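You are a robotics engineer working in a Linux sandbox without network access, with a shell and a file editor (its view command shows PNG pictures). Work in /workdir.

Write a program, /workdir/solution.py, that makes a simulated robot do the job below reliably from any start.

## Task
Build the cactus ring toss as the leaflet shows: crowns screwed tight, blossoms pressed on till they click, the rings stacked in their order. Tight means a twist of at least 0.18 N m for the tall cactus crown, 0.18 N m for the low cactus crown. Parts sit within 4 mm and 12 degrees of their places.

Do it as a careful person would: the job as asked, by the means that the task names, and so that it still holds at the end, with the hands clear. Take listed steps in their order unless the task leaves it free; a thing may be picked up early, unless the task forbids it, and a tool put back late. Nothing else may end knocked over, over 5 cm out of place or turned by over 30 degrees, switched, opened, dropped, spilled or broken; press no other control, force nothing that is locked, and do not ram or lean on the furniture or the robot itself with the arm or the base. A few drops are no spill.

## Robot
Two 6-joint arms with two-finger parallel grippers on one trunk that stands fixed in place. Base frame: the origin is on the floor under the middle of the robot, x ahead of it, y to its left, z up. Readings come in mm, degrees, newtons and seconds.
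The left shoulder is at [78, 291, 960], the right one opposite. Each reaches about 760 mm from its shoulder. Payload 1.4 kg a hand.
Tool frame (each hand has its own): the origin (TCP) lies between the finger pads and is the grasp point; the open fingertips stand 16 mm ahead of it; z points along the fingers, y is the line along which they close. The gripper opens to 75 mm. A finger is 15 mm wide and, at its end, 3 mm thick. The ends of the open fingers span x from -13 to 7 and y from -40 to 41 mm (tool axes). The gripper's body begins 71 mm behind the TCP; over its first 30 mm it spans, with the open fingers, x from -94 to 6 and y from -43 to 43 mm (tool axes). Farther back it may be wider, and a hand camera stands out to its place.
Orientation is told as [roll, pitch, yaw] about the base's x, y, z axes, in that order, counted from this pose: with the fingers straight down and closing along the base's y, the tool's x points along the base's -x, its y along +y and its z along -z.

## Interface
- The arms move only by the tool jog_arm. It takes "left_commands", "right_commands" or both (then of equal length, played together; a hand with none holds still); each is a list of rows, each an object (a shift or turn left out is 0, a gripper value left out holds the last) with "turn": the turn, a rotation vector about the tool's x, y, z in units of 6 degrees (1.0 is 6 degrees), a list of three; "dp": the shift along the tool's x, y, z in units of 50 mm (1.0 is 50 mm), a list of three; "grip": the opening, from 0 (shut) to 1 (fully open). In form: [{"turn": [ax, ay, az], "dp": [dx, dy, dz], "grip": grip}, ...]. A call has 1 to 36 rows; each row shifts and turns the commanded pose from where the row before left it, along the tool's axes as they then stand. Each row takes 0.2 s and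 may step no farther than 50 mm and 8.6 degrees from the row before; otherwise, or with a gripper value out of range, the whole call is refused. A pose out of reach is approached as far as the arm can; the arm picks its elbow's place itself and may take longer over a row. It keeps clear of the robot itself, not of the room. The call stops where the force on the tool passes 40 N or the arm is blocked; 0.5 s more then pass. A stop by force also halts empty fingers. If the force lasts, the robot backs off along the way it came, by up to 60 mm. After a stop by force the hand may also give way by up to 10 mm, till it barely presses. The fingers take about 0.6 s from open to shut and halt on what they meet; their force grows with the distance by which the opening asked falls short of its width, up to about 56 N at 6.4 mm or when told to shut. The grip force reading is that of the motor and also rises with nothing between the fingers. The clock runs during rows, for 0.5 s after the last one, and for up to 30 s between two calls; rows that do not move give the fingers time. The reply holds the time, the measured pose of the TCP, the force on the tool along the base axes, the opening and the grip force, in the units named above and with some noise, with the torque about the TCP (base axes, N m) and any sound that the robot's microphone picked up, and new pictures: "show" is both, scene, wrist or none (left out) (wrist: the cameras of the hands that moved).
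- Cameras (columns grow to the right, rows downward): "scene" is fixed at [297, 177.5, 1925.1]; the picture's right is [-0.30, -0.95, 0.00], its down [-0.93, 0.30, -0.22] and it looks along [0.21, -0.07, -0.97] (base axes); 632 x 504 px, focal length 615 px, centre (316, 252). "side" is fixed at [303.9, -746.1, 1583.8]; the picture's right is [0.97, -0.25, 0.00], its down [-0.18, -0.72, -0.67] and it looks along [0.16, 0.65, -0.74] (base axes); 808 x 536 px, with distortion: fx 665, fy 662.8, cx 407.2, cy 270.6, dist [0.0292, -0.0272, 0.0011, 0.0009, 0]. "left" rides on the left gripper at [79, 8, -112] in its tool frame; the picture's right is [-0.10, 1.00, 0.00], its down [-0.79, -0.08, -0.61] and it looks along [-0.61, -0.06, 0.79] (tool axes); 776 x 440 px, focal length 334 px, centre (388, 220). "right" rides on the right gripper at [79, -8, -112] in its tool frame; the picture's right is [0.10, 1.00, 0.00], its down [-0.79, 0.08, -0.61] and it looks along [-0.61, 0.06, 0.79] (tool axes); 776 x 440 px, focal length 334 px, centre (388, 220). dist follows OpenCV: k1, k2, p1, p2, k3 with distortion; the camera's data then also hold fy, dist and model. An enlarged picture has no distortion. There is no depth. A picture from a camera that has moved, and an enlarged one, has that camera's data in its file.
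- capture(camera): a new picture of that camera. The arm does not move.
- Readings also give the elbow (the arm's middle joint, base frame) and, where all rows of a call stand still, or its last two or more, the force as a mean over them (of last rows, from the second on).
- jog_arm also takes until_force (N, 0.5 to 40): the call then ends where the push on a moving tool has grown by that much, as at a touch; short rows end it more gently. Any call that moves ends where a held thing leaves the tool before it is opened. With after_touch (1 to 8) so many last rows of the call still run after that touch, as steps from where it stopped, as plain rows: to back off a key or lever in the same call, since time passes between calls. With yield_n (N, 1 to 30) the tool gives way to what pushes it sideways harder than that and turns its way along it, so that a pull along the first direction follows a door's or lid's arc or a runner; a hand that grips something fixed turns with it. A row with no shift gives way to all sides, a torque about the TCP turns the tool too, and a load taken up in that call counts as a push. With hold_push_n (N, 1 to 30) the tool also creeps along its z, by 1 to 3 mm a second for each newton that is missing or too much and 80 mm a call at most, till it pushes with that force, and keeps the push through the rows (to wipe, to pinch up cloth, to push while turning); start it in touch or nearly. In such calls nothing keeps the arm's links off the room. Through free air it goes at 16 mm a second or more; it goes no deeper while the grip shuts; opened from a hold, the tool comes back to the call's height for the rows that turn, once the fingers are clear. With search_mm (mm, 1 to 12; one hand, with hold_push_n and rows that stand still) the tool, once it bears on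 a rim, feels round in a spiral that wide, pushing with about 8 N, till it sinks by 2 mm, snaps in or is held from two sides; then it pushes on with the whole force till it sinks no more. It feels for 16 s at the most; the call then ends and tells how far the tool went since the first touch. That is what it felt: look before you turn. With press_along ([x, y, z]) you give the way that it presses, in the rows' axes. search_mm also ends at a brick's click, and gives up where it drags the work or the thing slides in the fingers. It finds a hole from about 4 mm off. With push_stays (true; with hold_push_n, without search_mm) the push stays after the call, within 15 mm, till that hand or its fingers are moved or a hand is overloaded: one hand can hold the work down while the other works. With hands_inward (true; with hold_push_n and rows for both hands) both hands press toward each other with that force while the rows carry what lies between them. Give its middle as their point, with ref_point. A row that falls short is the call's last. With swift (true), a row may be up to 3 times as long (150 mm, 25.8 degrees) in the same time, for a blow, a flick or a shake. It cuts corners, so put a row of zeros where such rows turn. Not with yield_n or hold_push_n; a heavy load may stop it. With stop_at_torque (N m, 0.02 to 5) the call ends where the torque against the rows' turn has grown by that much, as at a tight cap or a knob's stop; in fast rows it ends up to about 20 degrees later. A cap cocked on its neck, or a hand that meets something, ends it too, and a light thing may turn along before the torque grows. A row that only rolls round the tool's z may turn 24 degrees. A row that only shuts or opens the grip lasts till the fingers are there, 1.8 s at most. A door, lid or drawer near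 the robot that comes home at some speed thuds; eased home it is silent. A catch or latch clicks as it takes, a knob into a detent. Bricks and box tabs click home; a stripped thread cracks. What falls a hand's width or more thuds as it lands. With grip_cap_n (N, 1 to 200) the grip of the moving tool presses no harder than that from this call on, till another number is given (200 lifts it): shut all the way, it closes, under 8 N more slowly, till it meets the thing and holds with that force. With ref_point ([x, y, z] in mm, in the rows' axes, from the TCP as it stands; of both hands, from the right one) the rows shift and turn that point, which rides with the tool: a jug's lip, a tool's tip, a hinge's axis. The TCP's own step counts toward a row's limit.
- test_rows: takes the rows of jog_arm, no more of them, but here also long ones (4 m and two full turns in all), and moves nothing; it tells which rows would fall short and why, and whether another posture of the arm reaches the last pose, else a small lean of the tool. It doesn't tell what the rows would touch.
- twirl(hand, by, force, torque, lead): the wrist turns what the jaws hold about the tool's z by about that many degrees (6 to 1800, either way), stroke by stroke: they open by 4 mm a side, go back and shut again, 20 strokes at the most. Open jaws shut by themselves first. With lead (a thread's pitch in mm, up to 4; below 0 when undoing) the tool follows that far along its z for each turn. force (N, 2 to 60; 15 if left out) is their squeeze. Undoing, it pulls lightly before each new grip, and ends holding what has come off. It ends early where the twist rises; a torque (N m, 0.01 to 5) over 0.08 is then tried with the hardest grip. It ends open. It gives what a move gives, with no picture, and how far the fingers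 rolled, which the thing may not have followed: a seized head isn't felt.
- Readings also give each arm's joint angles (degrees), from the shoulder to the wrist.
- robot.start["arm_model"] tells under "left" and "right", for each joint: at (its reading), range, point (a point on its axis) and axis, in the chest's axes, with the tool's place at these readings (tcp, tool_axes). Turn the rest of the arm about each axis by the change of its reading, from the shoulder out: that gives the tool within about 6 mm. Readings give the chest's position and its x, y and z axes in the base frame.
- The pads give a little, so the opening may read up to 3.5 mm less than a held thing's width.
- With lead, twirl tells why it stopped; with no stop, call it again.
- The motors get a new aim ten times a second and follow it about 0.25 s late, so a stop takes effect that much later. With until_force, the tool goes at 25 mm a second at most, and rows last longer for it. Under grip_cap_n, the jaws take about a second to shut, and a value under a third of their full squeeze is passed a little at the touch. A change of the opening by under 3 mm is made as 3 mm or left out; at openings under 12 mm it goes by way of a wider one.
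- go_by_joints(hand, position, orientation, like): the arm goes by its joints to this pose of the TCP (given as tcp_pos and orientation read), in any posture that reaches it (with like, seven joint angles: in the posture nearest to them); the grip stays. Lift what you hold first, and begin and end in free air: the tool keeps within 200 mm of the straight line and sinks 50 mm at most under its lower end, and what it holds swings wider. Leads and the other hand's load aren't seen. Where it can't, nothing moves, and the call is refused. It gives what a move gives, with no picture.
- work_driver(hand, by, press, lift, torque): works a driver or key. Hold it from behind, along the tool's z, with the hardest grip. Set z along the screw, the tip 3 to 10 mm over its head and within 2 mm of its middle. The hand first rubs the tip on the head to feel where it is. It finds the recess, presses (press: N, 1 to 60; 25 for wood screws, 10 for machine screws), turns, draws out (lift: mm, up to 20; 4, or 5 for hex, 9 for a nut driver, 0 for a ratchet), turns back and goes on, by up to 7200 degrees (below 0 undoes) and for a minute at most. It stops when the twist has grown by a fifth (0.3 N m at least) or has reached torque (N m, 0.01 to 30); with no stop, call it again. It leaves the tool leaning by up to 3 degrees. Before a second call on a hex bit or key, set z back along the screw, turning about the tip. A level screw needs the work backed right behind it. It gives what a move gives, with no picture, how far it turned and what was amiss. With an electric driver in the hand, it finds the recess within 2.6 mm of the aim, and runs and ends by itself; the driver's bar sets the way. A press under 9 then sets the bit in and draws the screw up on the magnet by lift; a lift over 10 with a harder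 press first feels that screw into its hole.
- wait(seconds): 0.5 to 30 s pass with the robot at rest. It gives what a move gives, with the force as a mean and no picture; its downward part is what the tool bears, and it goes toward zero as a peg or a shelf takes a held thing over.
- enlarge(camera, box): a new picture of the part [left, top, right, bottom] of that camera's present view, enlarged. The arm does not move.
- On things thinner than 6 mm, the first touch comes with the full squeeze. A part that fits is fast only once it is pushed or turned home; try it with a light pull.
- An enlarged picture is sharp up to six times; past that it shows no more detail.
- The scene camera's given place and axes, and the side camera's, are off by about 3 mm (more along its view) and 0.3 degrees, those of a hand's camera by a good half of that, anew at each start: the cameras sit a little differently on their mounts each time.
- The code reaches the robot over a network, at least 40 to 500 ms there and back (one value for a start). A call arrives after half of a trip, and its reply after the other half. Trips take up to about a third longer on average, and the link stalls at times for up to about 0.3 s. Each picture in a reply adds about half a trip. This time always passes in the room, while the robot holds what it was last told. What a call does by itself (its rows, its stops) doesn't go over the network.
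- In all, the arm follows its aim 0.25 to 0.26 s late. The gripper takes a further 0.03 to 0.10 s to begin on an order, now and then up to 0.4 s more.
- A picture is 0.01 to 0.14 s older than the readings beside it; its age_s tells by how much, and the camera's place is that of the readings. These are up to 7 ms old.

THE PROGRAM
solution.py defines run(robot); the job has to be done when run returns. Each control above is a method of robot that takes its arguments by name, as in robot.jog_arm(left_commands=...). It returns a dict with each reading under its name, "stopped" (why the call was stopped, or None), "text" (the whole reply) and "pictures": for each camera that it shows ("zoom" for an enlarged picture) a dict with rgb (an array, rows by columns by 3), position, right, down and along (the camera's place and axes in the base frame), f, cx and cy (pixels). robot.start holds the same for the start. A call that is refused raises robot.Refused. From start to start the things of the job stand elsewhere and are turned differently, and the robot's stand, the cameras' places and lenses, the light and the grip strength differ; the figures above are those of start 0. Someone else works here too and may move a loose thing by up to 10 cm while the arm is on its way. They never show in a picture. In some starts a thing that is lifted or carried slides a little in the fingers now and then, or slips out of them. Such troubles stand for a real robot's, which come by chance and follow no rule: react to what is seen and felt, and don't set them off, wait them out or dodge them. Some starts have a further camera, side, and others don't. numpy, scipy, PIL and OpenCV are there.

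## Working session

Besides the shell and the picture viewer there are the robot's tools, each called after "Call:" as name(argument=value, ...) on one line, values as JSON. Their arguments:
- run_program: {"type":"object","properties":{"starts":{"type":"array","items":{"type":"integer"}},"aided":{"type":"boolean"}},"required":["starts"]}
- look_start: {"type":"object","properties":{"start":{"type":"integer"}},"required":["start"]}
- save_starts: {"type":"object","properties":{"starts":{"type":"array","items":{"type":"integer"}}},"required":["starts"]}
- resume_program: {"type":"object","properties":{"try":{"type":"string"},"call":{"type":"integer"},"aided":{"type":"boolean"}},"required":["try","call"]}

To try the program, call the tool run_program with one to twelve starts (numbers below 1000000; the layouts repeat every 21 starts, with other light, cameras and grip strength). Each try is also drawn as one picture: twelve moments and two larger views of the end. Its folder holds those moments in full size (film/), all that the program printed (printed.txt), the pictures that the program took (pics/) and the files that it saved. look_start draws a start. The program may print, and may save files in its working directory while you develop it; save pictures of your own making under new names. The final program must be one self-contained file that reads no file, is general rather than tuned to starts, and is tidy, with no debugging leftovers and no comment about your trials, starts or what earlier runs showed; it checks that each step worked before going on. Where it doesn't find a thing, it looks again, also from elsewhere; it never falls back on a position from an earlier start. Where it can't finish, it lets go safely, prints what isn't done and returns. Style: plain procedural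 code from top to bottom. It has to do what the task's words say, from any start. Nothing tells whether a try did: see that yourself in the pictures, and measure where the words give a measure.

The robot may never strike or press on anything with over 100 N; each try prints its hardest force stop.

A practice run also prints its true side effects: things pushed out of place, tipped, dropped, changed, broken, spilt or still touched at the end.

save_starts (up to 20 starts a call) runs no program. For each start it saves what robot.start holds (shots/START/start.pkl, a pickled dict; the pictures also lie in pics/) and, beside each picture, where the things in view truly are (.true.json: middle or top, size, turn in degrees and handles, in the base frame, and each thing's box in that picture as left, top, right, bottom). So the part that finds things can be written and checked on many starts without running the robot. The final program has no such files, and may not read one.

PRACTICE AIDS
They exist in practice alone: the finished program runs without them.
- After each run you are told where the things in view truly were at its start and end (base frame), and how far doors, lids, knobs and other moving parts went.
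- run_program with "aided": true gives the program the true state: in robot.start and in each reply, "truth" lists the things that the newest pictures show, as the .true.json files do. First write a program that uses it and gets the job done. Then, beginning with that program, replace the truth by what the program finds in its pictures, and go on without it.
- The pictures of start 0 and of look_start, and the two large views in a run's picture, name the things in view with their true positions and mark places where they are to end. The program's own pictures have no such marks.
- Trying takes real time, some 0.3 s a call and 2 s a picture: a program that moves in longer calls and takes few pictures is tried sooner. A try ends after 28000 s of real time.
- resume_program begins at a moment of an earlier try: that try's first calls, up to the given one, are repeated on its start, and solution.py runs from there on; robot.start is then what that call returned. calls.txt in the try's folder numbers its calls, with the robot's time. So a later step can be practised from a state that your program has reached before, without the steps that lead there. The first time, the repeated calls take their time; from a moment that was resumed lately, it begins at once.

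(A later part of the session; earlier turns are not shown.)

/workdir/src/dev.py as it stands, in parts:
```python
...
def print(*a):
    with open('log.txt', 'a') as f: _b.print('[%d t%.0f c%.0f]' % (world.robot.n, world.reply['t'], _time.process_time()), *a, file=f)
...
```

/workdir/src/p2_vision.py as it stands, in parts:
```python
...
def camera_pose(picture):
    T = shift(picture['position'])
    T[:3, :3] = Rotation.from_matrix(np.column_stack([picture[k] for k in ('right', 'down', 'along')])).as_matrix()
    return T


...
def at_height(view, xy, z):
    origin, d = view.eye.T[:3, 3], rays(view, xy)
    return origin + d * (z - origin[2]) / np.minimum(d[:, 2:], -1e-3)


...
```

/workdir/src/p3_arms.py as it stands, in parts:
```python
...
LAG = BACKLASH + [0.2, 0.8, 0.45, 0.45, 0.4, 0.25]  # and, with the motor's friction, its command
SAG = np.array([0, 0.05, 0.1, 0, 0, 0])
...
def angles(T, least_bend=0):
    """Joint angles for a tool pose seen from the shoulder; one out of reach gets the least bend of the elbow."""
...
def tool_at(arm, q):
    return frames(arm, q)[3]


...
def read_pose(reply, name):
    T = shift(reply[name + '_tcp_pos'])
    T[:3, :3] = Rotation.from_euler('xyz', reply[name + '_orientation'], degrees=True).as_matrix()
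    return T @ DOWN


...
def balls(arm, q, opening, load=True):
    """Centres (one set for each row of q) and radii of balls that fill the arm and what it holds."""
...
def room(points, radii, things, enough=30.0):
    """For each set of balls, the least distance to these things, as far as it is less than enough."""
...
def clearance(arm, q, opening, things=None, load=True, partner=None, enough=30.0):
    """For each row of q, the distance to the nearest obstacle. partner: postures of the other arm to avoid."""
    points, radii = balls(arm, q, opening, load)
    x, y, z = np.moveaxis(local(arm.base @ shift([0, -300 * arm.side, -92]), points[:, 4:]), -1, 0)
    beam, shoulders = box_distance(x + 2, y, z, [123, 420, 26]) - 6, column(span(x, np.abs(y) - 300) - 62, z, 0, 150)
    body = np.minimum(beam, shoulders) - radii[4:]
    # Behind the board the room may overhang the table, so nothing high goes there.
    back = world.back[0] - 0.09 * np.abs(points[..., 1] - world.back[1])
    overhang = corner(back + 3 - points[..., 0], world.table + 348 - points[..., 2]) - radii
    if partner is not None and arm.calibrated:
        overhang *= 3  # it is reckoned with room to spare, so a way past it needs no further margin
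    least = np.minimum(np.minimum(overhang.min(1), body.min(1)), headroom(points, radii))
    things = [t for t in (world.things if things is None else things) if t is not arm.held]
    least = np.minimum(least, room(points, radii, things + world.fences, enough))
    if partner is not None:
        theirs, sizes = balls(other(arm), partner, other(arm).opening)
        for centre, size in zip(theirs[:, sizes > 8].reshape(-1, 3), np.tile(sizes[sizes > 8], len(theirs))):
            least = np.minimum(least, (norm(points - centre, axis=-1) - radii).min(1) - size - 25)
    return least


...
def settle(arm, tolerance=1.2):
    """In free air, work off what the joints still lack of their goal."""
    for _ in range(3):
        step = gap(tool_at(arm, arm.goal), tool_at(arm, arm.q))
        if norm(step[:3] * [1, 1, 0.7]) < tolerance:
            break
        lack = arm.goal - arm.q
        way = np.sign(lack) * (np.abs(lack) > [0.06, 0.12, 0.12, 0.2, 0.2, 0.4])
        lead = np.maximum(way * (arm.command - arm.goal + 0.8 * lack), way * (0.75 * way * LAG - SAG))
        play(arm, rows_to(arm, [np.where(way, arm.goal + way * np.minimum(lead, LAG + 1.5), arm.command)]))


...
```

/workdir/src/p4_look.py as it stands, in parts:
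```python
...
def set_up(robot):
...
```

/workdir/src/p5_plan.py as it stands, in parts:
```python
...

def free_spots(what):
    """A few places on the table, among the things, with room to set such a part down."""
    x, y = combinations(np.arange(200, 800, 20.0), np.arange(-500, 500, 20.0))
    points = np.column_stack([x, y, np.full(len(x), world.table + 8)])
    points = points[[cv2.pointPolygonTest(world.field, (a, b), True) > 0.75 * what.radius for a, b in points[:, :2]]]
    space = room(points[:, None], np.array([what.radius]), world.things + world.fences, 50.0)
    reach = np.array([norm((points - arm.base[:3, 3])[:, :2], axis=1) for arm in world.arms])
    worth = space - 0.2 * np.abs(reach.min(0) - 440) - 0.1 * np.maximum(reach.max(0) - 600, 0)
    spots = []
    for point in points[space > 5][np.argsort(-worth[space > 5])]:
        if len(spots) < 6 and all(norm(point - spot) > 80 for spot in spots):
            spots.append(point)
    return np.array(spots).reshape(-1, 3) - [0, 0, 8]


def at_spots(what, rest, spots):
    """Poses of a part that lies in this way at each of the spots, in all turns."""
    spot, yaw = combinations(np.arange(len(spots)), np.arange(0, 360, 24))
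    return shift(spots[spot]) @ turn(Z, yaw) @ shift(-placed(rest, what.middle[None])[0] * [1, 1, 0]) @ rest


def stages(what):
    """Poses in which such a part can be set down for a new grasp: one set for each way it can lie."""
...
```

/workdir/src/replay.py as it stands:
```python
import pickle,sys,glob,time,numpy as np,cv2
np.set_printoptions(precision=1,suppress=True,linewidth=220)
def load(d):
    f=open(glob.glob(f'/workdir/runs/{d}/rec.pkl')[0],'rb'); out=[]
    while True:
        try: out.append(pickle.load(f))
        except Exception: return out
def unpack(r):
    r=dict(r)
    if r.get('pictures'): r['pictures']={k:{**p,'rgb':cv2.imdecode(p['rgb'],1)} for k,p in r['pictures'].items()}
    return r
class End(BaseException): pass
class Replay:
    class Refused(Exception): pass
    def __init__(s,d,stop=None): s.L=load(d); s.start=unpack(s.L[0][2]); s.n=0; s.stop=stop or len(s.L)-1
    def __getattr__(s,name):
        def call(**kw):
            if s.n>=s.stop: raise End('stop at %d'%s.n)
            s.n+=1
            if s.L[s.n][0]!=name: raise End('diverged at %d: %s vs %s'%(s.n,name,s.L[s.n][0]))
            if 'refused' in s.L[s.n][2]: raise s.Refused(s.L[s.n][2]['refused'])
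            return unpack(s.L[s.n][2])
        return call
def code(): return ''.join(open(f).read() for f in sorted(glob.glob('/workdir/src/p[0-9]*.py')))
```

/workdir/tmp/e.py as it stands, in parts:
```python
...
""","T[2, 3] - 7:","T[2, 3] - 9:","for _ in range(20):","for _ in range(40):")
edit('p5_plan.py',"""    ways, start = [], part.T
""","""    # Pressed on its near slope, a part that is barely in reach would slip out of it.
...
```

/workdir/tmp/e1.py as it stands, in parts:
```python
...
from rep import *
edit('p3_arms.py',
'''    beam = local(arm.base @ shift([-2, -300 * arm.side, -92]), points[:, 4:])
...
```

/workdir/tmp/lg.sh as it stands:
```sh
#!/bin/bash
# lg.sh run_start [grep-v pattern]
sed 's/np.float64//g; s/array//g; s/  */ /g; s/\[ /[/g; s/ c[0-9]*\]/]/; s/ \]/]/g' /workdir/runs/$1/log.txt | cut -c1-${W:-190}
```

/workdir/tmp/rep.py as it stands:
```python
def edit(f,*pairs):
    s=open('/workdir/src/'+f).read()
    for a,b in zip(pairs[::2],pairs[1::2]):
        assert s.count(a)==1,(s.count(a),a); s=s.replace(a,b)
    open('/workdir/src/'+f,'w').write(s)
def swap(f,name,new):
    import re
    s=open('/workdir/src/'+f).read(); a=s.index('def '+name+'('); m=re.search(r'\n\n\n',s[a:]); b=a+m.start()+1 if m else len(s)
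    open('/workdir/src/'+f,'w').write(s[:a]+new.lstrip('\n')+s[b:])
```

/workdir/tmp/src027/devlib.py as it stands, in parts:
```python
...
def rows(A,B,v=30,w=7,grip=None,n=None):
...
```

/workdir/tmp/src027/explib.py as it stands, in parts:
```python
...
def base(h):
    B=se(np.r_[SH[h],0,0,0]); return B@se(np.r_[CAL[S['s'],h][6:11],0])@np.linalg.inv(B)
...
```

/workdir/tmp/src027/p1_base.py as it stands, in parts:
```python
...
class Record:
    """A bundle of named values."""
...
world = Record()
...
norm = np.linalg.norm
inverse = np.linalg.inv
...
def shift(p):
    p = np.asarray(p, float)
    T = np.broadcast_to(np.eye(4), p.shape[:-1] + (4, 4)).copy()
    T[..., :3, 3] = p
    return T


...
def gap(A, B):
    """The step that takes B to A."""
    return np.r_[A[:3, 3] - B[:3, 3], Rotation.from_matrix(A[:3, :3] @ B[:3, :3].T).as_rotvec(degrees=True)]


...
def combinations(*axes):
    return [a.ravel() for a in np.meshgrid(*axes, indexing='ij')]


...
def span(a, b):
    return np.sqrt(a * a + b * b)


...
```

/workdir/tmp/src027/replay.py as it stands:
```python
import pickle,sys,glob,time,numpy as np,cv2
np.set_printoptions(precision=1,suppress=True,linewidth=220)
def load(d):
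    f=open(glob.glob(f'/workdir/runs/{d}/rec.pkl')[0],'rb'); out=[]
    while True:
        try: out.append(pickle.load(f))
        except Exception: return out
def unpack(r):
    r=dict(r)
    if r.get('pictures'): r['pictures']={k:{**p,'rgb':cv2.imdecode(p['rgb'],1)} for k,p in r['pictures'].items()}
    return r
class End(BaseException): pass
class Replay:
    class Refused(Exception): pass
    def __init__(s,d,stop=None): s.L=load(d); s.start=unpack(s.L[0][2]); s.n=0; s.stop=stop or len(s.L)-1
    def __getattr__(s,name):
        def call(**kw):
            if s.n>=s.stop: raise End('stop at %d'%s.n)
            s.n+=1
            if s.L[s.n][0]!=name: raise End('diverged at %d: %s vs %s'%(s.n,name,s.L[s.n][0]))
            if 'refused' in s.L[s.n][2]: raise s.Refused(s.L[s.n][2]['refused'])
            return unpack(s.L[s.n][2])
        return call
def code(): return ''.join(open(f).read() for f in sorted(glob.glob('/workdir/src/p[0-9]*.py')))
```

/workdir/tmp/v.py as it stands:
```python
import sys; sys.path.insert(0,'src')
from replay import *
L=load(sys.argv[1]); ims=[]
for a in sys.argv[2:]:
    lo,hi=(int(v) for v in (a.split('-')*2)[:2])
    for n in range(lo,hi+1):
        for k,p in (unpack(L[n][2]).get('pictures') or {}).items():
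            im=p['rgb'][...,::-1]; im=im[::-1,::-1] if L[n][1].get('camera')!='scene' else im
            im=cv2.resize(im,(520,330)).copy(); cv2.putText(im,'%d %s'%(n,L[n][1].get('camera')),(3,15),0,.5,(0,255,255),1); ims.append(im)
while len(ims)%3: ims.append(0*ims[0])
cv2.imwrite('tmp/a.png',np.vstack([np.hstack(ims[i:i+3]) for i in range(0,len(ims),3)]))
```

View /workdir/tmp/a.png

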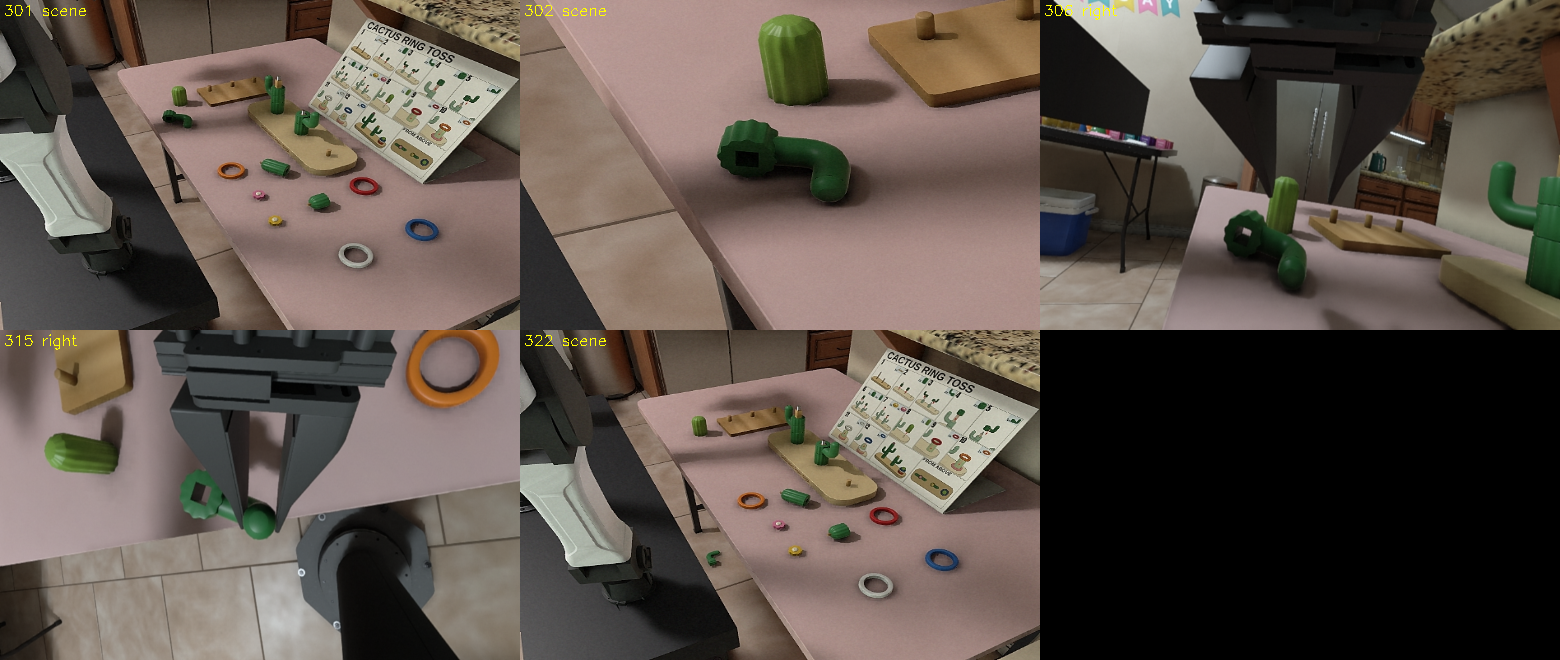

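```bash
cd /workdir; p(){ echo "== $1"; W=170 tmp/lg.sh 033_start$1 | awk -v a=$2 -v b=$3 '{n=substr($1,2)+0} n>=a && n<=b'; }; p 94 1058 1085; p 124 1268 1320; p 142 1188 1212; p 123 940 962; p 134 1064 1086; p 126 168 186; tmp/lg.sh 033_start134 | grep -E "survey|pull|STEP" | awk '/survey/{k=$7 $8 $9; if(k==l)next; l=k} {print}' | cut -c1-90 | grep -v "STEP [0-9]* .*ring" | head -50
```

```text
== 94
[1059 t2166] lower to 55.0 True lag [0.8 -1.1 -2.1 -0.1 -0.2 -0.1] F [-4.9, -1.5, 1.7]
[1063 t2169] fit eyes [0.6 1.8 -1. -0.1 0.3 0.1] [0.1 0.2 -0.2 -0.2 -0.1 -0.] board 0.60
[1063 t2169] on post white ring [0.2 -1.1 0.7 -0.1 -0.2 -0.] 0.84
[1063 t2169] STEP 14 blue ring
[1066 t2184] survey 1 things 17 board (([531.4, 18.1]), (-89.1)) [('short trunk', (0.77))]
[1067 t2184] take right blue ring [374.7 -359.1 727.3] y16 t30 s0 -> GOAL [533.5 -111.8 788.7] y16 t30 s-0 cost 4.7
[1070 t2191] fit eyes [-1.6 -0.3 1.4 -0.2 0.1 -0.] blue ring 0.98
[1073 t2197] SAYS ['stopped in row 1 (right hand): the force on the tool passed its limit at 40 N (the readings are from after the stop); the commanded pose is now the me
[1073 t2198] blue ring: stopped in row 1 (right hand): the force on the tool passed its limit at 40 N (the readings are from after the stop); the commanded pose is now th
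[1078 t2206] survey 1 things 17 board (([531.4, 18.2]), (-89.1)) [('short trunk', (0.77))]
[1079 t2206] take right blue ring [374.9 -358.9 727.7] y-60 t30 s0 -> GOAL [533.5 -111.7 788.7] y16 t30 s-0 cost 4.3
[1082 t2212] fit eyes [-1.2 -0.3 0.9 0. -0. -0.1] blue ring 0.99
== 124
[1270 t2511] fit eyes [0.1 1.2 -0.7 -0.1 0.2 -0.] [-0.8 -1.4 1.1 -0.2 0.1 -0.] board 0.84
[1270 t2511] on post white ring [1.1 1.2 0.1 -0.1 -0.3 -0.] 0.97
[1270 t2511] STEP 14 blue ring
[1274 t2528] survey 1 things 17 board (([609.2, -84.3]), (-94.1)) [('pink blossom', (0.75))]
[1275 t2528] blue ring: out of reach
[1276 t2528] survey 1 things 17 board (([609.1, -84.2]), (-94.1)) [('pink blossom', (0.75))]
[1277 t2528] drag right blue ring [789.1 -389. 725.7] y-40 t52 s43 at [-30.2 -23.2 14.4] by [-15. 99.1 0.] press 0.5
[1280 t2554] fit eyes [1.6 -0.5 0.7 -0. -0.1 0.1] blue ring 0.94
[1291 t2578] looked for [774.1 -289.8 725.9] [(([743.3, -334.2, 725.8]), '0.98')]
[1293 t2585] survey 1 things 17 board (([609.2, -84.2]), (-94.1)) [('pink blossom', (0.75))]
[1294 t2585] take right blue ring [743.3 -334.2 725.8] y15 t48 s0 -> GOAL [599.8 -213.9 786.4] y11 t48 s0 cost 4.8
[1297 t2595] fit eyes [1.4 0.8 0.4 0.1 -0. -0.1] blue ring 0.99
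[1303 t2602] SAYS ['stopped in row 1 (right hand): the held thing left the tool; the commanded pose is now the measured one']
[1303 t2605] blue ring: stopped in row 1 (right hand): the held thing left the tool; the commanded pose is now the measured one
[1309 t2618] survey 2 things 17 board (([609.1, -84.2]), (-94.1)) [('pink blossom', (0.75))]
[1309 t2618] take right blue ring [732.5 -344.3 725.9] y-8 t48 s1 -> GOAL [599.8 -213.9 786.4] y11 t48 s0 cost 5.1
[1312 t2627] fit eyes [0.9 -0.2 0.8 0.1 -0. -0.] blue ring 0.98
[1319 t2638] held 57.1
== 142
[1188 t2269] survey 1 things 17 board (([480.6, 137.9]), (-88.2)) [('short trunk', (0.77))]
[1189 t2269] take left red ring [262.6 -78.5 720.1] y176 t1 s-1 -> GOAL [484.6 8. 748.5] y-64 t0 s0 cost 5.0
[1192 t2280] fit eyes [0. -0.4 1. -0.2 0.1 0.1] red ring 0.98
[1197 t2291] held 56.3
[1198 t2296] red ring: no place to watch from
[1200 t2302] fit eyes [-0.4 -0.7 -0.7 -0.1 0. -0.] red ring 0.99
[1200 t2302] sight slip [0.4 -0.6 -0.1 -0.4 -0.7 0.] part-board [132. -146.5 43.1] up [-0.7 0.] 
[1206 t2318] survey 1 things 17 board (([480.6, 137.9]), (-88.3)) [('short trunk', (0.77))]
[1207 t2318] take right red ring [340. 0. 721.] y54 t48 s0 -> GOAL [484.5 7.9 748.5] y32 t48 s-0 cost 3.9
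[1210 t2327] fit eyes [0.3 -0.9 0.5 -0.1 0.1 0.2] red ring 0.98
== 123
[940 t1735] take left yellow blossom [297. -205.6 730.1] y-61 t48 s-0 -> GOAL [563.4 12.9 848.8] y-29 t48 s0 cost 4.1
[944 t1748] fit eyes [-1.2 0.6 0.1 -0.2 -0. -0.] yellow blossom 0.87
[950 t1757] yellow blossom: the fingers did not close on the yellow blossom
[956 t1771] survey 2 things 17 board (([563.2, 28.]), (-89.1)) [('blue ring', (0.8)), ('short trunk', (0.76))]
[956 t1771] take left yellow blossom [293.6 -203.4 729.8] y-90 t42 s0 -> GOAL [563.4 13. 848.8] y-29 t42 s0 cost 4.5
[960 t1784] fit eyes [-0.6 0.5 0.1 -0.3 -0.1 -0.1] yellow blossom 0.84
== 134
[1064 t2096] survey 1 things 17 board (([616.5, -98.8]), (-101.6)) [('short trunk', (0.78))]
[1065 t2096] take right pink blossom [484.7 -174. 732.8] y14 t47 s-0 -> GOAL [637.8 4.6 923.2] y33 t48 s-0 cost 4.7
[1068 t2105] fit eyes [-0. -0. 0.4 0.1 -0.2 -0.] pink blossom 0.75
[1074 t2115] pink blossom: the fingers did not close on the pink blossom
[1079 t2126] survey 2 things 17 board (([616.5, -98.8]), (-101.6)) [('short trunk', (0.78))]
[1079 t2126] take right pink blossom [466.2 -74.3 732.2] y30 t48 s0 -> GOAL [637.8 4.6 923.2] y33 t48 s-0 cost 4.8
[1082 t2136] fit eyes [-0.9 -0.2 0.4 0.2 -0.1 0.1] pink blossom 0.82
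== 126
[169 t420] take left cactus arm [495.1 252.5 731.4] y-5 t48 s-6 -> stage [463.7 109.1 722.5] y-111 t48 s14 cost 14.7
[172 t434] fit eyes [-0.7 -0.4 1.5 0.1 -0. 0.2] cactus arm 0.96
[176 t446] held 19.1
[179 t456] fit eyes [1.1 -1. 1.6 -0.1 -0.1 0.1] cactus arm 0.63
[179 t456] sight slip [-1.3 -0.3 -0.8 0.9 -0.4 0.8] part-board [70.5 182.9 50.2] up [12.6 2.] 
[182 t463] cactus arm: a pose is out of reach
[186 t473] survey 2 things 17 board (([652.2, 47.]), (91.9)) [('yellow blossom', (0.66))]
[15 t8] survey 13 things 17 board (([684.7, -97.3]), (88.4)) [('cactus arm', (0.77))]
[45 t104] STEP 0 long trunk
[46 t104] survey 1 things 17 board (([694. , -100.9]), (-91.4)) []
[100 t218] STEP 1 long trunk
[104 t234] survey 1 things 17 board (([694.7, -100.8]), (-91.7)) []
[141 t292] STEP 2 cactus arm
[144 t309] survey 1 things 17 board (([694.7, -100.9]), (-91.7)) []
[144 t309] pull right [694.3 -115.9 771.3] y13 t48 s-0 by [-30. 0. 0.]
[158 t340] survey 1 things 17 board (([681.6, -104.6]), (-95.5)) []
[158 t340] pull right [680.2 -119.5 771.3] y9 t48 s-0 by [-15.3 12.9 0.]
[172 t372] survey 1 things 17 board (([679.5, -104.6]), (-96.3)) []
[172 t372] pull right [691.2 0.1 771.3] y39 t54 s0 by [-40. 0. 0.]
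[185 t405] survey 1 things 17 board (([659.8, -103.2]), (-88.9)) []
[225 t463] STEP 3 cactus arm
[228 t479] survey 1 things 17 board (([659.6, -103.1]), (-88.8)) []
[298 t606] STEP 4 short trunk
[302 t623] survey 1 things 17 board (([659.3, -103.3]), (-88.9)) []
[351 t707] STEP 5 cactus arm
[354 t724] survey 1 things 17 board (([658.1, -103.2]), (-88.4)) [('short trunk', (0.78))]
[391 t825] survey 1 things 17 board (([658.2, -103.2]), (-88.4)) [('cactus arm', (0.72)), 
[429 t888] STEP 6 tall crown
[433 t905] survey 1 things 17 board (([658. , -103.2]), (-88.3)) [('short trunk', (0.78))]
[467 t979] survey 1 things 17 board (([657.7, -103.2]), (-88.2)) [('short trunk', (0.78))]
[706 t1414] STEP 7 low crown
[710 t1429] survey 1 things 17 board (([646.3, -96.4]), (-89.7)) [('short trunk', (0.78))]
[754 t1518] survey 1 things 17 board (([646.1, -96.4]), (-89.8)) [('short trunk', (0.78))]
[1061 t2082] STEP 8 pink blossom
[1064 t2096] survey 1 things 17 board (([616.5, -98.8]), (-101.6)) [('short trunk', (0.78)
[1109 t2184] STEP 9 yellow blossom
[1112 t2200] survey 1 things 17 board (([616.5, -98.6]), (-101.6)) [('short trunk', (0.78)
[1142 t2263] STEP 10 barrel
[1182 t2358] survey 1 things 17 board (([616.4, -98.6]), (-101.7)) [('short trunk', (0.78)
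[1270 t2539] survey 1 things 17 board (([616.2, -98.4]), (-102.0)) [('short trunk', (0.78)
[1307 t2610] survey 1 things 17 board (([616.2, -98.5]), (-101.9)) [('short trunk', (0.78)
[1323 t2653] survey 1 things 17 board (([616.2, -98.4]), (-101.9)) [('short trunk', (0.78)
```

```bash
cd /workdir; cat > tmp/cl.py <<'E'
import sys; sys.path.insert(0,'/workdir/src')
from replay import *
L=load(sys.argv[1]); h=sys.argv[2]
for n in range(int(sys.argv[3]),int(sys.argv[4])+1):
    name,kw,r=L[n]; rows=kw.get(h+'_commands',[])
    print(n,name,len(rows),rows[0] if len(rows)==1 and 'grip' in rows[0] else '',{k:v for k,v in kw.items() if 'commands' not in k and k!='box'},r.get(h+'_tcp_pos'),r.get(h+'_opening'),r.get(h+'_ft_force'),r.get('stopped') and r['stopped'][:50])
E
python tmp/cl.py 033_start94 right 1069 1075;python tmp/cl.py 033_start94 right 1082 1088; python tmp/cl.py 033_start124 right 1297 1305; python tmp/cl.py 033_start123 left 944 952; python tmp/v.py 033_start123 944 955-956 960; cp tmp/a.png tmp/b.png; python tmp/v.py 033_start134 1065-1082
```

```text
1069 jog_arm 16  {} [358.6, -362.9, 793.9] 74.0 [-1.0, -1.1, 1.6] None
1070 capture 0  {'camera': 'right'} None None None None
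1071 jog_arm 5  {} [368.6, -359.0, 760.7] 74.0 [-1.5, -1.6, 3.5] None
1072 jog_arm 8  {} [373.2, -357.2, 736.9] 73.8 [-6.1, 0.4, 7.6] None
1073 jog_arm 1 {'grip': 0.0} {'grip_cap_n': 12} [374.4, -358.0, 737.3] 70.9 [0.1, -0.3, 1.3] stopped in row 1 (right hand): the force on the to
1074 jog_arm 1 {'grip': np.float64(0.9866666666666667)} {} [374.0, -357.2, 737.3] 73.5 [-1.0, 1.2, 4.3] None
1075 jog_arm 11  {} [358.2, -363.9, 796.7] 73.8 [0.7, 1.3, -2.4] None
1082 capture 0  {'camera': 'right'} None None None None
1083 jog_arm 5  {} [370.1, -348.4, 762.6] 73.8 [-1.9, 1.0, 2.7] None
1084 jog_arm 8  {} [371.6, -353.9, 736.4] 73.8 [-3.4, 3.2, 4.3] None
1085 jog_arm 1  {} [371.7, -354.0, 736.5] 73.8 [-1.8, 3.5, 4.8] None
1086 jog_arm 1  {} [371.9, -354.1, 736.6] 73.8 [-0.6, 2.4, 3.4] None
1087 jog_arm 1  {} [371.8, -354.3, 736.4] 73.8 [-1.9, 3.4, 8.2] None
1088 jog_arm 1 {'grip': 0.0} {'grip_cap_n': 12} [381.3, -358.1, 738.3] 56.2 [-2.0, 1.4, 2.7] None
1297 capture 0  {'camera': 'right'} None None None None
1298 jog_arm 5  {} [725.9, -342.4, 765.1] 73.6 [-5.1, 0.4, 1.5] None
1299 jog_arm 7  {} [738.2, -338.3, 740.6] 73.6 [-8.8, 0.5, 1.1] None
1300 jog_arm 1  {} [738.1, -340.5, 741.4] 73.6 [14.2, -1.4, -4.7] None
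1301 jog_arm 1  {} [740.1, -342.3, 746.5] 73.6 [13.2, -0.4, -4.5] None
1302 jog_arm 1  {} [739.3, -342.0, 744.9] 73.6 [7.3, -0.5, -2.0] None
1303 jog_arm 1 {'grip': 0.0} {'grip_cap_n': 12} [742.4, -342.1, 756.3] 41.6 [-13.5, 0.7, 3.3] stopped in row 1 (right hand): the held thing left
1304 jog_arm 1 {'grip': np.float64(0.9866666666666667)} {} [742.7, -342.1, 755.2] 74.2 [-5.9, 0.4, 1.1] None
1305 jog_arm 9  {} [711.3, -344.1, 788.5] 74.2 [6.7, -0.6, -1.4] None
944 capture 0  {'camera': 'left'} None None None None
945 jog_arm 5  {} [292.8, -194.1, 767.6] 39.8 [-2.2, 4.7, 2.2] None
946 jog_arm 7  {} [297.0, -204.4, 743.8] 39.8 [-1.7, 3.2, 2.1] None
947 jog_arm 1  {} [298.9, -206.8, 745.1] 39.8 [0.3, -0.6, 1.5] None
948 jog_arm 1  {} [298.9, -202.7, 741.2] 39.8 [0.3, 2.7, 1.7] None
949 jog_arm 1  {} [300.4, -205.0, 745.1] 39.8 [1.0, -4.7, -2.6] None
950 jog_arm 1 {'grip': 0.0} {'grip_cap_n': 35} [301.6, -207.7, 747.1] 0.0 [0.9, -2.6, -1.1] None
951 jog_arm 1 {'grip': np.float64(0.5333333333333333)} {} [301.6, -207.6, 747.0] 40.0 [-0.3, -0.6, -1.0] None
952 jog_arm 10  {} [286.6, -183.6, 795.6] 40.0 [2.1, -3.9, -2.2] None
```

View /workdir/tmp/a.png

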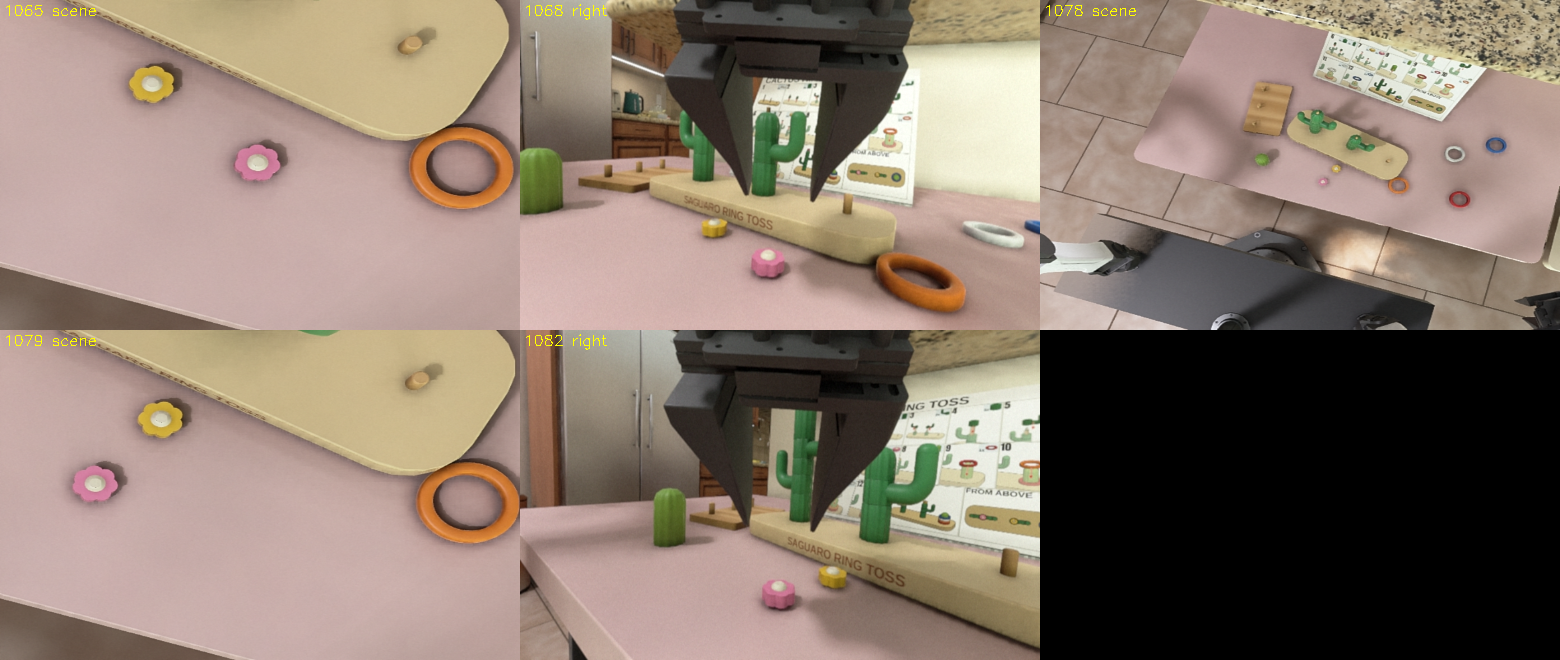

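```bash
cd /workdir; cat > tmp/body.py <<'E'
import sys,re; sys.path.insert(0,'src')
from replay import *
exec(code())
d,h=sys.argv[1:3]
L=load(d); world.robot=Record(start=unpack(L[0][2]),Refused=Trouble); set_up(world.robot); world.things=[]
arm=world.arms[h=='right']
for n in map(int,sys.argv[3:]):
    k=n-1
    while h+'_tcp_pos' not in L[k][2]: k-=1
    T=read_pose(L[k][2],h); row=int(re.search(r'row (\d+)',L[n][2]['text']).group(1))
    print(d,n,'row',row,'of',len(L[n][1][h+'_commands']),L[n][2][h+'_tcp_pos'])
    for i,r in enumerate(L[n][1][h+'_commands']):
        M=shift(np.array(r['dp'])*50); M[:3,:3]=Rotation.from_rotvec(np.array(r['turn'])*6,degrees=True).as_matrix(); T=T@M
        if abs(i+1-row)<=3:
            q=angles(inverse(arm.shoulder)@T); c,rad=balls(arm,q[None],75.)
            pole=np.hypot(c[0,:,0],c[0,:,1])-rad
            print('  ',i+1,T[:3,3],q,'clear %.0f'%clearance(arm,q[None],75.,enough=99.)[0],'pole %.0f'%pole.min(),c[0,pole.argmin()],rad[pole.argmin()])
E
python tmp/body.py 033_start94 left 53; python tmp/cl.py 033_start94 left 50 62; python tmp/v.py 033_start94 0 50
```

```text
033_start94 53 row 8 of 12 [77.1, -81.1, 986.3]
   5 [115.3 -53.4 982.2] [-83.9   1.3 105.   45.2 -12.3 -24.5] clear 63 pole 52 [  89.6   23.  1211.1] 40.0
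   6 [ 97.6 -67.7 983.4] [-88.    5.4 100.   48.6 -16.6 -32.7] clear 65 pole 31 [  70.5    2.7 1213.8] 40.0
   7 [ 78.7 -81.6 984.1] [-92.    9.4  95.1  52.  -20.9 -41. ] clear 66 pole 0 [   5.1    5.2 1053.5] 7.0
   8 [ 60.7 -93.6 984.3] [-95.7  13.1  90.7  54.9 -24.7 -48.3] clear 66 pole 1 [  27.   -31.  1215.3] 40.0
   9 [  45.8 -102.6  984.3] [-98.6  15.9  87.2  57.3 -27.8 -54.1] clear 66 pole -17 [  17.    14.7 1214.5] 40.0
   10 [  35.1 -108.5  984.1] [-100.6   17.9   84.7   58.9  -29.9  -58.2] clear 65 pole -31 [   5.5    7.8 1213.2] 40.0
   11 [  28.3 -112.1  984. ] [-101.8   19.1   83.2   60.   -31.2  -60.7] clear 65 pole -36 [  -2.     3.7 1212.3] 40.0
50 capture 0  {'camera': 'scene'} None None None None
51 jog_arm 28  {} [154.6, -15.3, 981.4] 75.0 [1.0, -2.6, 1.0] None
52 capture 0  {'camera': 'left'} None None None None
53 jog_arm 12  {} [77.1, -81.1, 986.3] 75.0 [0.0, 3.5, -1.5] None
54 go_by_joints 0  {'hand': 'left', 'position': [23.13324492614546, -115.55964637420459, 985.7581150771894], 'like': [92.3, 8.8, 0.0, 95.5, 51.7, 111.0, 41.2], 'orientation': [-2.28522954371984, -36.4366779118497, -34.33123244634197]} None None None None
55 jog_arm 36  {} [489.0, 141.7, 1006.9] 75.0 [-9.9, 4.5, -5.9] None
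56 jog_arm 4  {} [485.7, 164.6, 1004.1] 75.0 [6.4, -2.7, 3.4] None
57 go_by_joints 0  {'hand': 'left', 'position': [485.69999999999993, 164.60000000000005, 1004.1], 'like': [21.3, 42.3, 0.0, 40.5, 84.3, 104.9, 19.2], 'orientation': [9.900000000000015, -17.099999999999966, -1.900000000000002]} [484.7, 165.1, 1002.8] 75.0 [-3.7, 1.7, -2.8] None
58 jog_arm 26  {} [215.5, 549.6, 1030.9] 75.0 [1.6, 1.7, 1.7] None
59 capture 0  {'camera': 'scene'} None None None None
60 enlarge 0  {'camera': 'scene'} None None None None
61 enlarge 0  {'camera': 'scene'} None None None None
62 jog_arm 1 {'grip': np.float64(0.6533333333333333)} {} [215.4, 549.5, 1030.8] 49.0 [1.3, 1.1, 1.0] None
```

View /workdir/tmp/a.png

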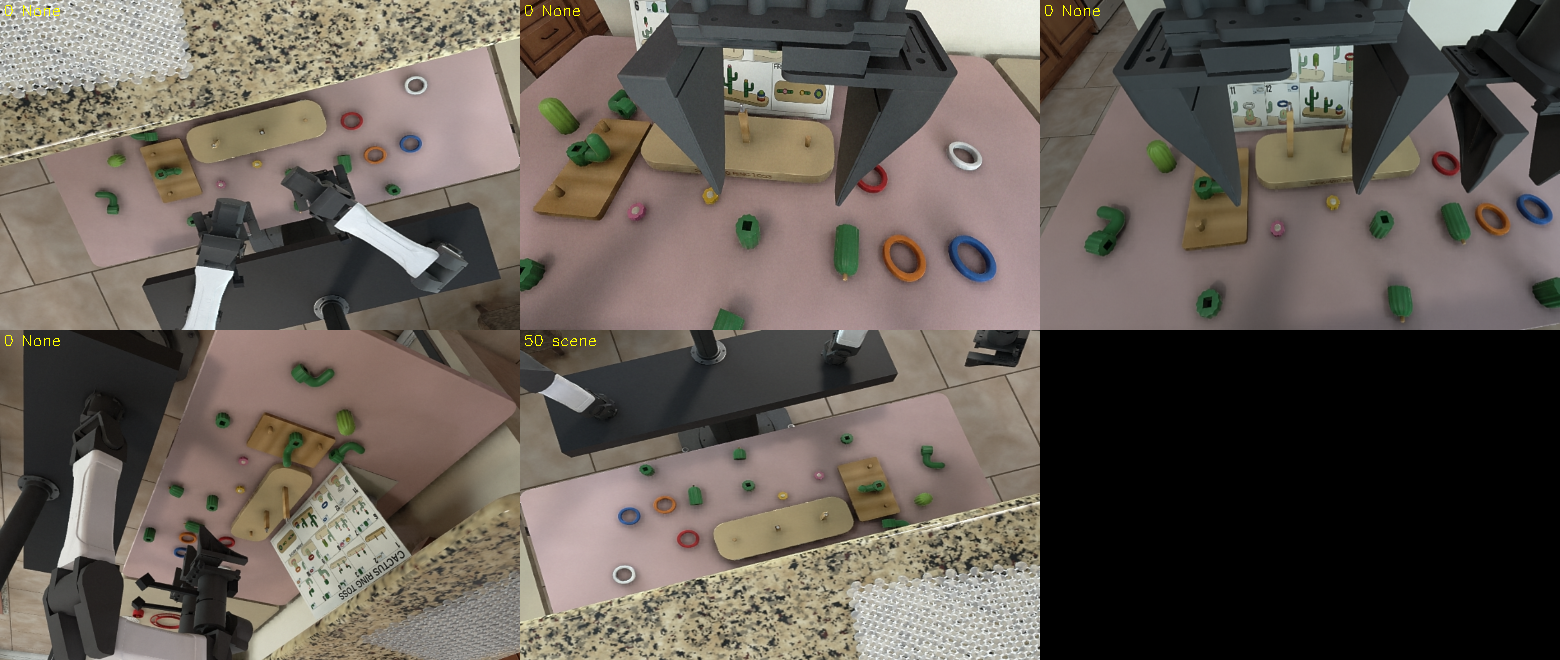

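```bash
cd /workdir; cp -r src tmp/src033; python - <<'E'
import sys; sys.path.insert(0,'src')
from replay import *
exec(code())
L=load('033_start94'); p=unpack(L[50][2])['pictures']['scene']
v=Record(eye=Record(T=camera_pose(p)),f=p['f'],centre=np.array([p['cx'],p['cy']]))
k=np.array([632/520,504/330])
print(at_height(v,np.array([[188,24],[176,20],[200,20],[170,25],[206,25]])*k,894))
E
cat > tmp/e3.py <<'E'
import sys; sys.path.insert(0,'tmp')
from rep import *
edit('p3_arms.py',
'''    body = np.minimum(beam, shoulders) - radii[4:]
''','''    mast = span(x + 85, y) - 32
    body = np.min([beam, shoulders, mast], axis=0) - radii[4:]
''',
'''    for _ in range(3):
        step = gap(tool_at(arm, arm.goal), tool_at(arm, arm.q))
        if norm(step[:3] * [1, 1, 0.7]) < tolerance:
            break
''','''    for attempt in range(5):
        step = gap(tool_at(arm, arm.goal), tool_at(arm, arm.q))
        if norm(step[:3] * [1, 1, 0.7]) < tolerance or attempt > 2 and step[2] > -1.5:
            break
''',"way * (0.75 * way * LAG - SAG))","way * (0.75 * 0.8 ** attempt * way * LAG - SAG))")
swap('p5_plan.py','free_spots','''
def free_spots(what):
    """A few places on the table, among the things, with room to set such a part down.

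    The table's edge may lie just before the nearest things, so places along there are the last choice.
    """
    def amid(points):
        return np.array([cv2.pointPolygonTest(world.field, (a, b), True) > 0.75 * what.radius for a, b, _ in points])

    x, y = combinations(np.arange(200, 800, 20.0), np.arange(-500, 500, 20.0))
    points = np.column_stack([x, y, np.full(len(x), world.table + 8)])
    space = room(points[:, None], np.array([what.radius]), world.things + world.fences, 50.0)
    reach = np.array([norm((points - arm.base[:3, 3])[:, :2], axis=1) for arm in world.arms])
    worth = space - 0.2 * np.abs(reach.min(0) - 440) - 0.1 * np.maximum(reach.max(0) - 600, 0)
    spots = []
    for margin, count in ((45, 6), (22, 3), (0, 1)):
        usable = (space > 5) & amid(points) & amid(points - [margin, 0, 0])
        for point in points[usable][np.argsort(-worth[usable])]:
            if len(spots) < count and all(norm(point - spot) > 80 for spot in spots):
                spots.append(point)
    return np.array(spots).reshape(-1, 3) - [0, 0, 8]
''')
E
python tmp/e3.py; cat tmp/dry.py; ls maps | head -30
```

```text
[[-20.5   0.5 894. ]
 [-41.8 -24.1 894. ]
 [-24.5  32.4 894. ]
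 [-30.2 -42.6 894. ]
 [ -4.4  41.9 894. ]]
# kinematic dry run: perfect arms, no pictures.  usage: dry.py [-v] layouts...
import os,glob
exec(open('tmp/pl.py').read().split("if __name__")[0])
VERB='-v' in sys.argv
H=open('src/hooks.py').read(); exec(H[:H.index('def _fit_after')])
_print=print
ROWS=[0,0]
def play(arm,rows,**o):
    ROWS[0]+=len(rows); ROWS[1]+=1+len(rows)//36; arm.q=arm.goal
    if 'grip' in rows[0]:
        arm.opening=rows[0]['grip']*75 or WIDTH[0]
    world.reply={'text':'click','stopped':None,arm.name+'_ft_torque':[0,0,TW[0]],'t':0}
WIDTH=[33]; TW=[0]
def hand_view(arm,point=None): return Record(eye=posed(tool_at(arm,arm.q)@arm.mount,FIXED),camera=arm.name)
def scene_view(p=None): return Record()
def fit(*a,**k): pass
def agreement(*a): return 1.,1.
def look_closer(*a): pass
def read_hole(*a): return 0
def trust_eye(*a): pass
_sg=sight
def sight(arm,f,w=None):
    r=_sg(arm,f,w); arm.held.T=held_pose(arm); return r
def follow_board(v): pass
def discover(*a): pass
def blobs(*a): return []
OUT=[]
def _t(w,ab):
    WIDTH[0]=w.width; OUT.append('%s%.0f'%(w.arm.name[0],np.degrees(np.arccos(-(w.part.T@w.grip)[2,2])))+('/%.0f'%np.degrees(np.arccos(-(w.to@w.grip)[2,2]))+('v%.0f'%(w.to[2,3]-world.table-STEP.height) if w.to[2,3]-world.table-STEP.height>4 else '') if w.final else '>'))
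wrap('take',_t)
def _s(arm,start,centre,sweep,pace,tq): WIDTH[0]=33
wrap('stroke',_s)
_st=stroke
def stroke(*a):
    r=_st(*a); return (5,True) if STEP.turned>1080 else r
wrap('plan_strokes',after=lambda r,c:r and OUT.append('[%s%.0f,%.0f]'%(r.arm.name[0],np.degrees(np.arccos(-(c.T@r.grip)[2,2])),r.sweep)))
def look_for(arm,part): pass
_sd=set_down
def set_down(arm,place):
    p=arm.held; _sd(arm,place)
    if p.kind.name=='cactus arm' and .1<abs(place[2,1])<.2:
        side=np.sign(place[2,1]); R=p.kind.rests[int(side<0)]; p.T=place@inverse(leaning(R[None])[0])@R; p.expected=p.T.copy(); OUT.append('T')
def _d(w,ab): WIDTH[0]=0; OUT.append('D%.0f,%.0f(%.0f@%.0f)'%(np.degrees(np.arccos(-(w.part.T@w.grip)[2,2])),norm((middle_of(w.part)-w.arm.base[:3,3])[:2]),norm(w.move),bearing(w.move)))
wrap('drag',_d)
_adv=advance
def advance(st):
    if len([o for o in OUT if o[0]=='D'])>12: raise Trouble('many drags')
    _adv(st)
def _p(w,ab): WIDTH[0]=w.width; OUT.append('PULL%.0f@%.0f '%(norm(w.move),bearing(w.move)))
wrap('pull_board',_p)
def print(*a):
    OUT.append('{'+str(a[0]).split(': ')[-1][:22]+'}')
if os.path.exists('tmp/dryhook.py'): exec(open('tmp/dryhook.py').read())
PATIENCE=2
def setup(s):
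    f=sorted(glob.glob('maps/%d_*.pkl'%s))
    setw(s); world.robot.Refused=KeyError
    if f: load_world(f[-1],world.robot)
    for a in world.arms: a.calibrated=True; a.q=a.goal
    return bool(f)
if __name__=='__main__':
  for s in [int(a) for a in sys.argv[1:] if a.isdigit()]:
    real=setup(s); t0=time.time(); OUT.clear(); ROWS[:]=0,0
    for k,STEP in enumerate(leaflet_steps()):
        OUT.append(' %d:'%k); carry_out(STEP)
        if not STEP.done:
            OUT.append('FAIL')
            for a in world.arms: a.held=a.escape=None
            if not STEP.part:
                part=[t for t in loose_parts() if t.kind is STEP.kind][0]; part.seat=shift([STEP.post,0,STEP.height])@turn(Z,STEP.turns[0]); part.T=world.board.T@part.seat; part.carrier=world.board
    _print(s,'*'*real,'%.0f'%world.board.T[0,3],''.join(OUT).replace('{out of reach}'*3,'{oor}'),'| sim %.0fs cpu %.0fs'%(ROWS[0]*.2+ROWS[1]*.9,time.time()-t0),flush=True)
0_017.pkl
0_025.pkl
10_019.pkl
10_022.pkl
10_024.pkl
12_024.pkl
12_025.pkl
14_017.pkl
14_022.pkl
14_024.pkl
14_025.pkl
15_017.pkl
15_022.pkl
15_025.pkl
16_019.pkl
17_017.pkl
1_019.pkl
1_025.pkl
2_024.pkl
3_019.pkl
3_022.pkl
3_024.pkl
4_019.pkl
4_025.pkl
5_019.pkl
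5_025.pkl
6_017.pkl
7_024.pkl
8_025.pkl
```

```bash
cd /workdir; ls; cat build.sh; wc -l src/*; cat tmp/e3.py
```

```text
__pycache__
build.sh
exp
maps
pics
runs
shots
solution.py
src
start0
tmp
#!/bin/bash
# usage: build.sh [tail.py]   (dev build with recorder);  build.sh final
cd /workdir
if [ "$1" = final ]; then cat src/p[0-9]*.py > solution.py; else cat src/p[0-9]*.py $1 src/draw.py src/hooks.py src/dev.py > solution.py; fi
python -m py_compile solution.py && wc -l solution.py
      0 src/__pycache__
     33 src/dev.py
     46 src/devlib.py
     23 src/draw.py
     75 src/explib.py
     85 src/hooks.py
    305 src/p1_base.py
    449 src/p2_vision.py
    351 src/p3_arms.py
    305 src/p4_look.py
    313 src/p5_plan.py
    544 src/p6_work.py
     24 src/replay.py
     12 src/t_back.py
      5 src/t_cal.py
     25 src/t_drag.py
     15 src/t_part.py
     25 src/t_resume.py
     31 src/t_stand.py
   2666 total
import sys; sys.path.insert(0,'tmp')
from rep import *
edit('p3_arms.py',
'''    body = np.minimum(beam, shoulders) - radii[4:]
''','''    mast = span(x + 85, y) - 32
    body = np.min([beam, shoulders, mast], axis=0) - radii[4:]
''',
'''    for _ in range(3):
        step = gap(tool_at(arm, arm.goal), tool_at(arm, arm.q))
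        if norm(step[:3] * [1, 1, 0.7]) < tolerance:
            break
''','''    for attempt in range(5):
        step = gap(tool_at(arm, arm.goal), tool_at(arm, arm.q))
        if norm(step[:3] * [1, 1, 0.7]) < tolerance or attempt > 2 and step[2] > -1.5:
            break
''',"way * (0.75 * way * LAG - SAG))","way * (0.75 * 0.8 ** attempt * way * LAG - SAG))")
swap('p5_plan.py','free_spots','''
def free_spots(what):
    """A few places on the table, among the things, with room to set such a part down.

    The table's edge may lie just before the nearest things, so places along there are the last choice.
    """
    def amid(points):
        return np.array([cv2.pointPolygonTest(world.field, (a, b), True) > 0.75 * what.radius for a, b, _ in points])

    x, y = combinations(np.arange(200, 800, 20.0), np.arange(-500, 500, 20.0))
    points = np.column_stack([x, y, np.full(len(x), world.table + 8)])
    space = room(points[:, None], np.array([what.radius]), world.things + world.fences, 50.0)
    reach = np.array([norm((points - arm.base[:3, 3])[:, :2], axis=1) for arm in world.arms])
    worth = space - 0.2 * np.abs(reach.min(0) - 440) - 0.1 * np.maximum(reach.max(0) - 600, 0)
    spots = []
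    for margin, count in ((45, 6), (22, 3), (0, 1)):
        usable = (space > 5) & amid(points) & amid(points - [margin, 0, 0])
        for point in points[usable][np.argsort(-worth[usable])]:
            if len(spots) < count and all(norm(point - spot) > 80 for spot in spots):
                spots.append(point)
    return np.array(spots).reshape(-1, 3) - [0, 0, 8]
''')wc: src/__pycache__: Is a directory
```

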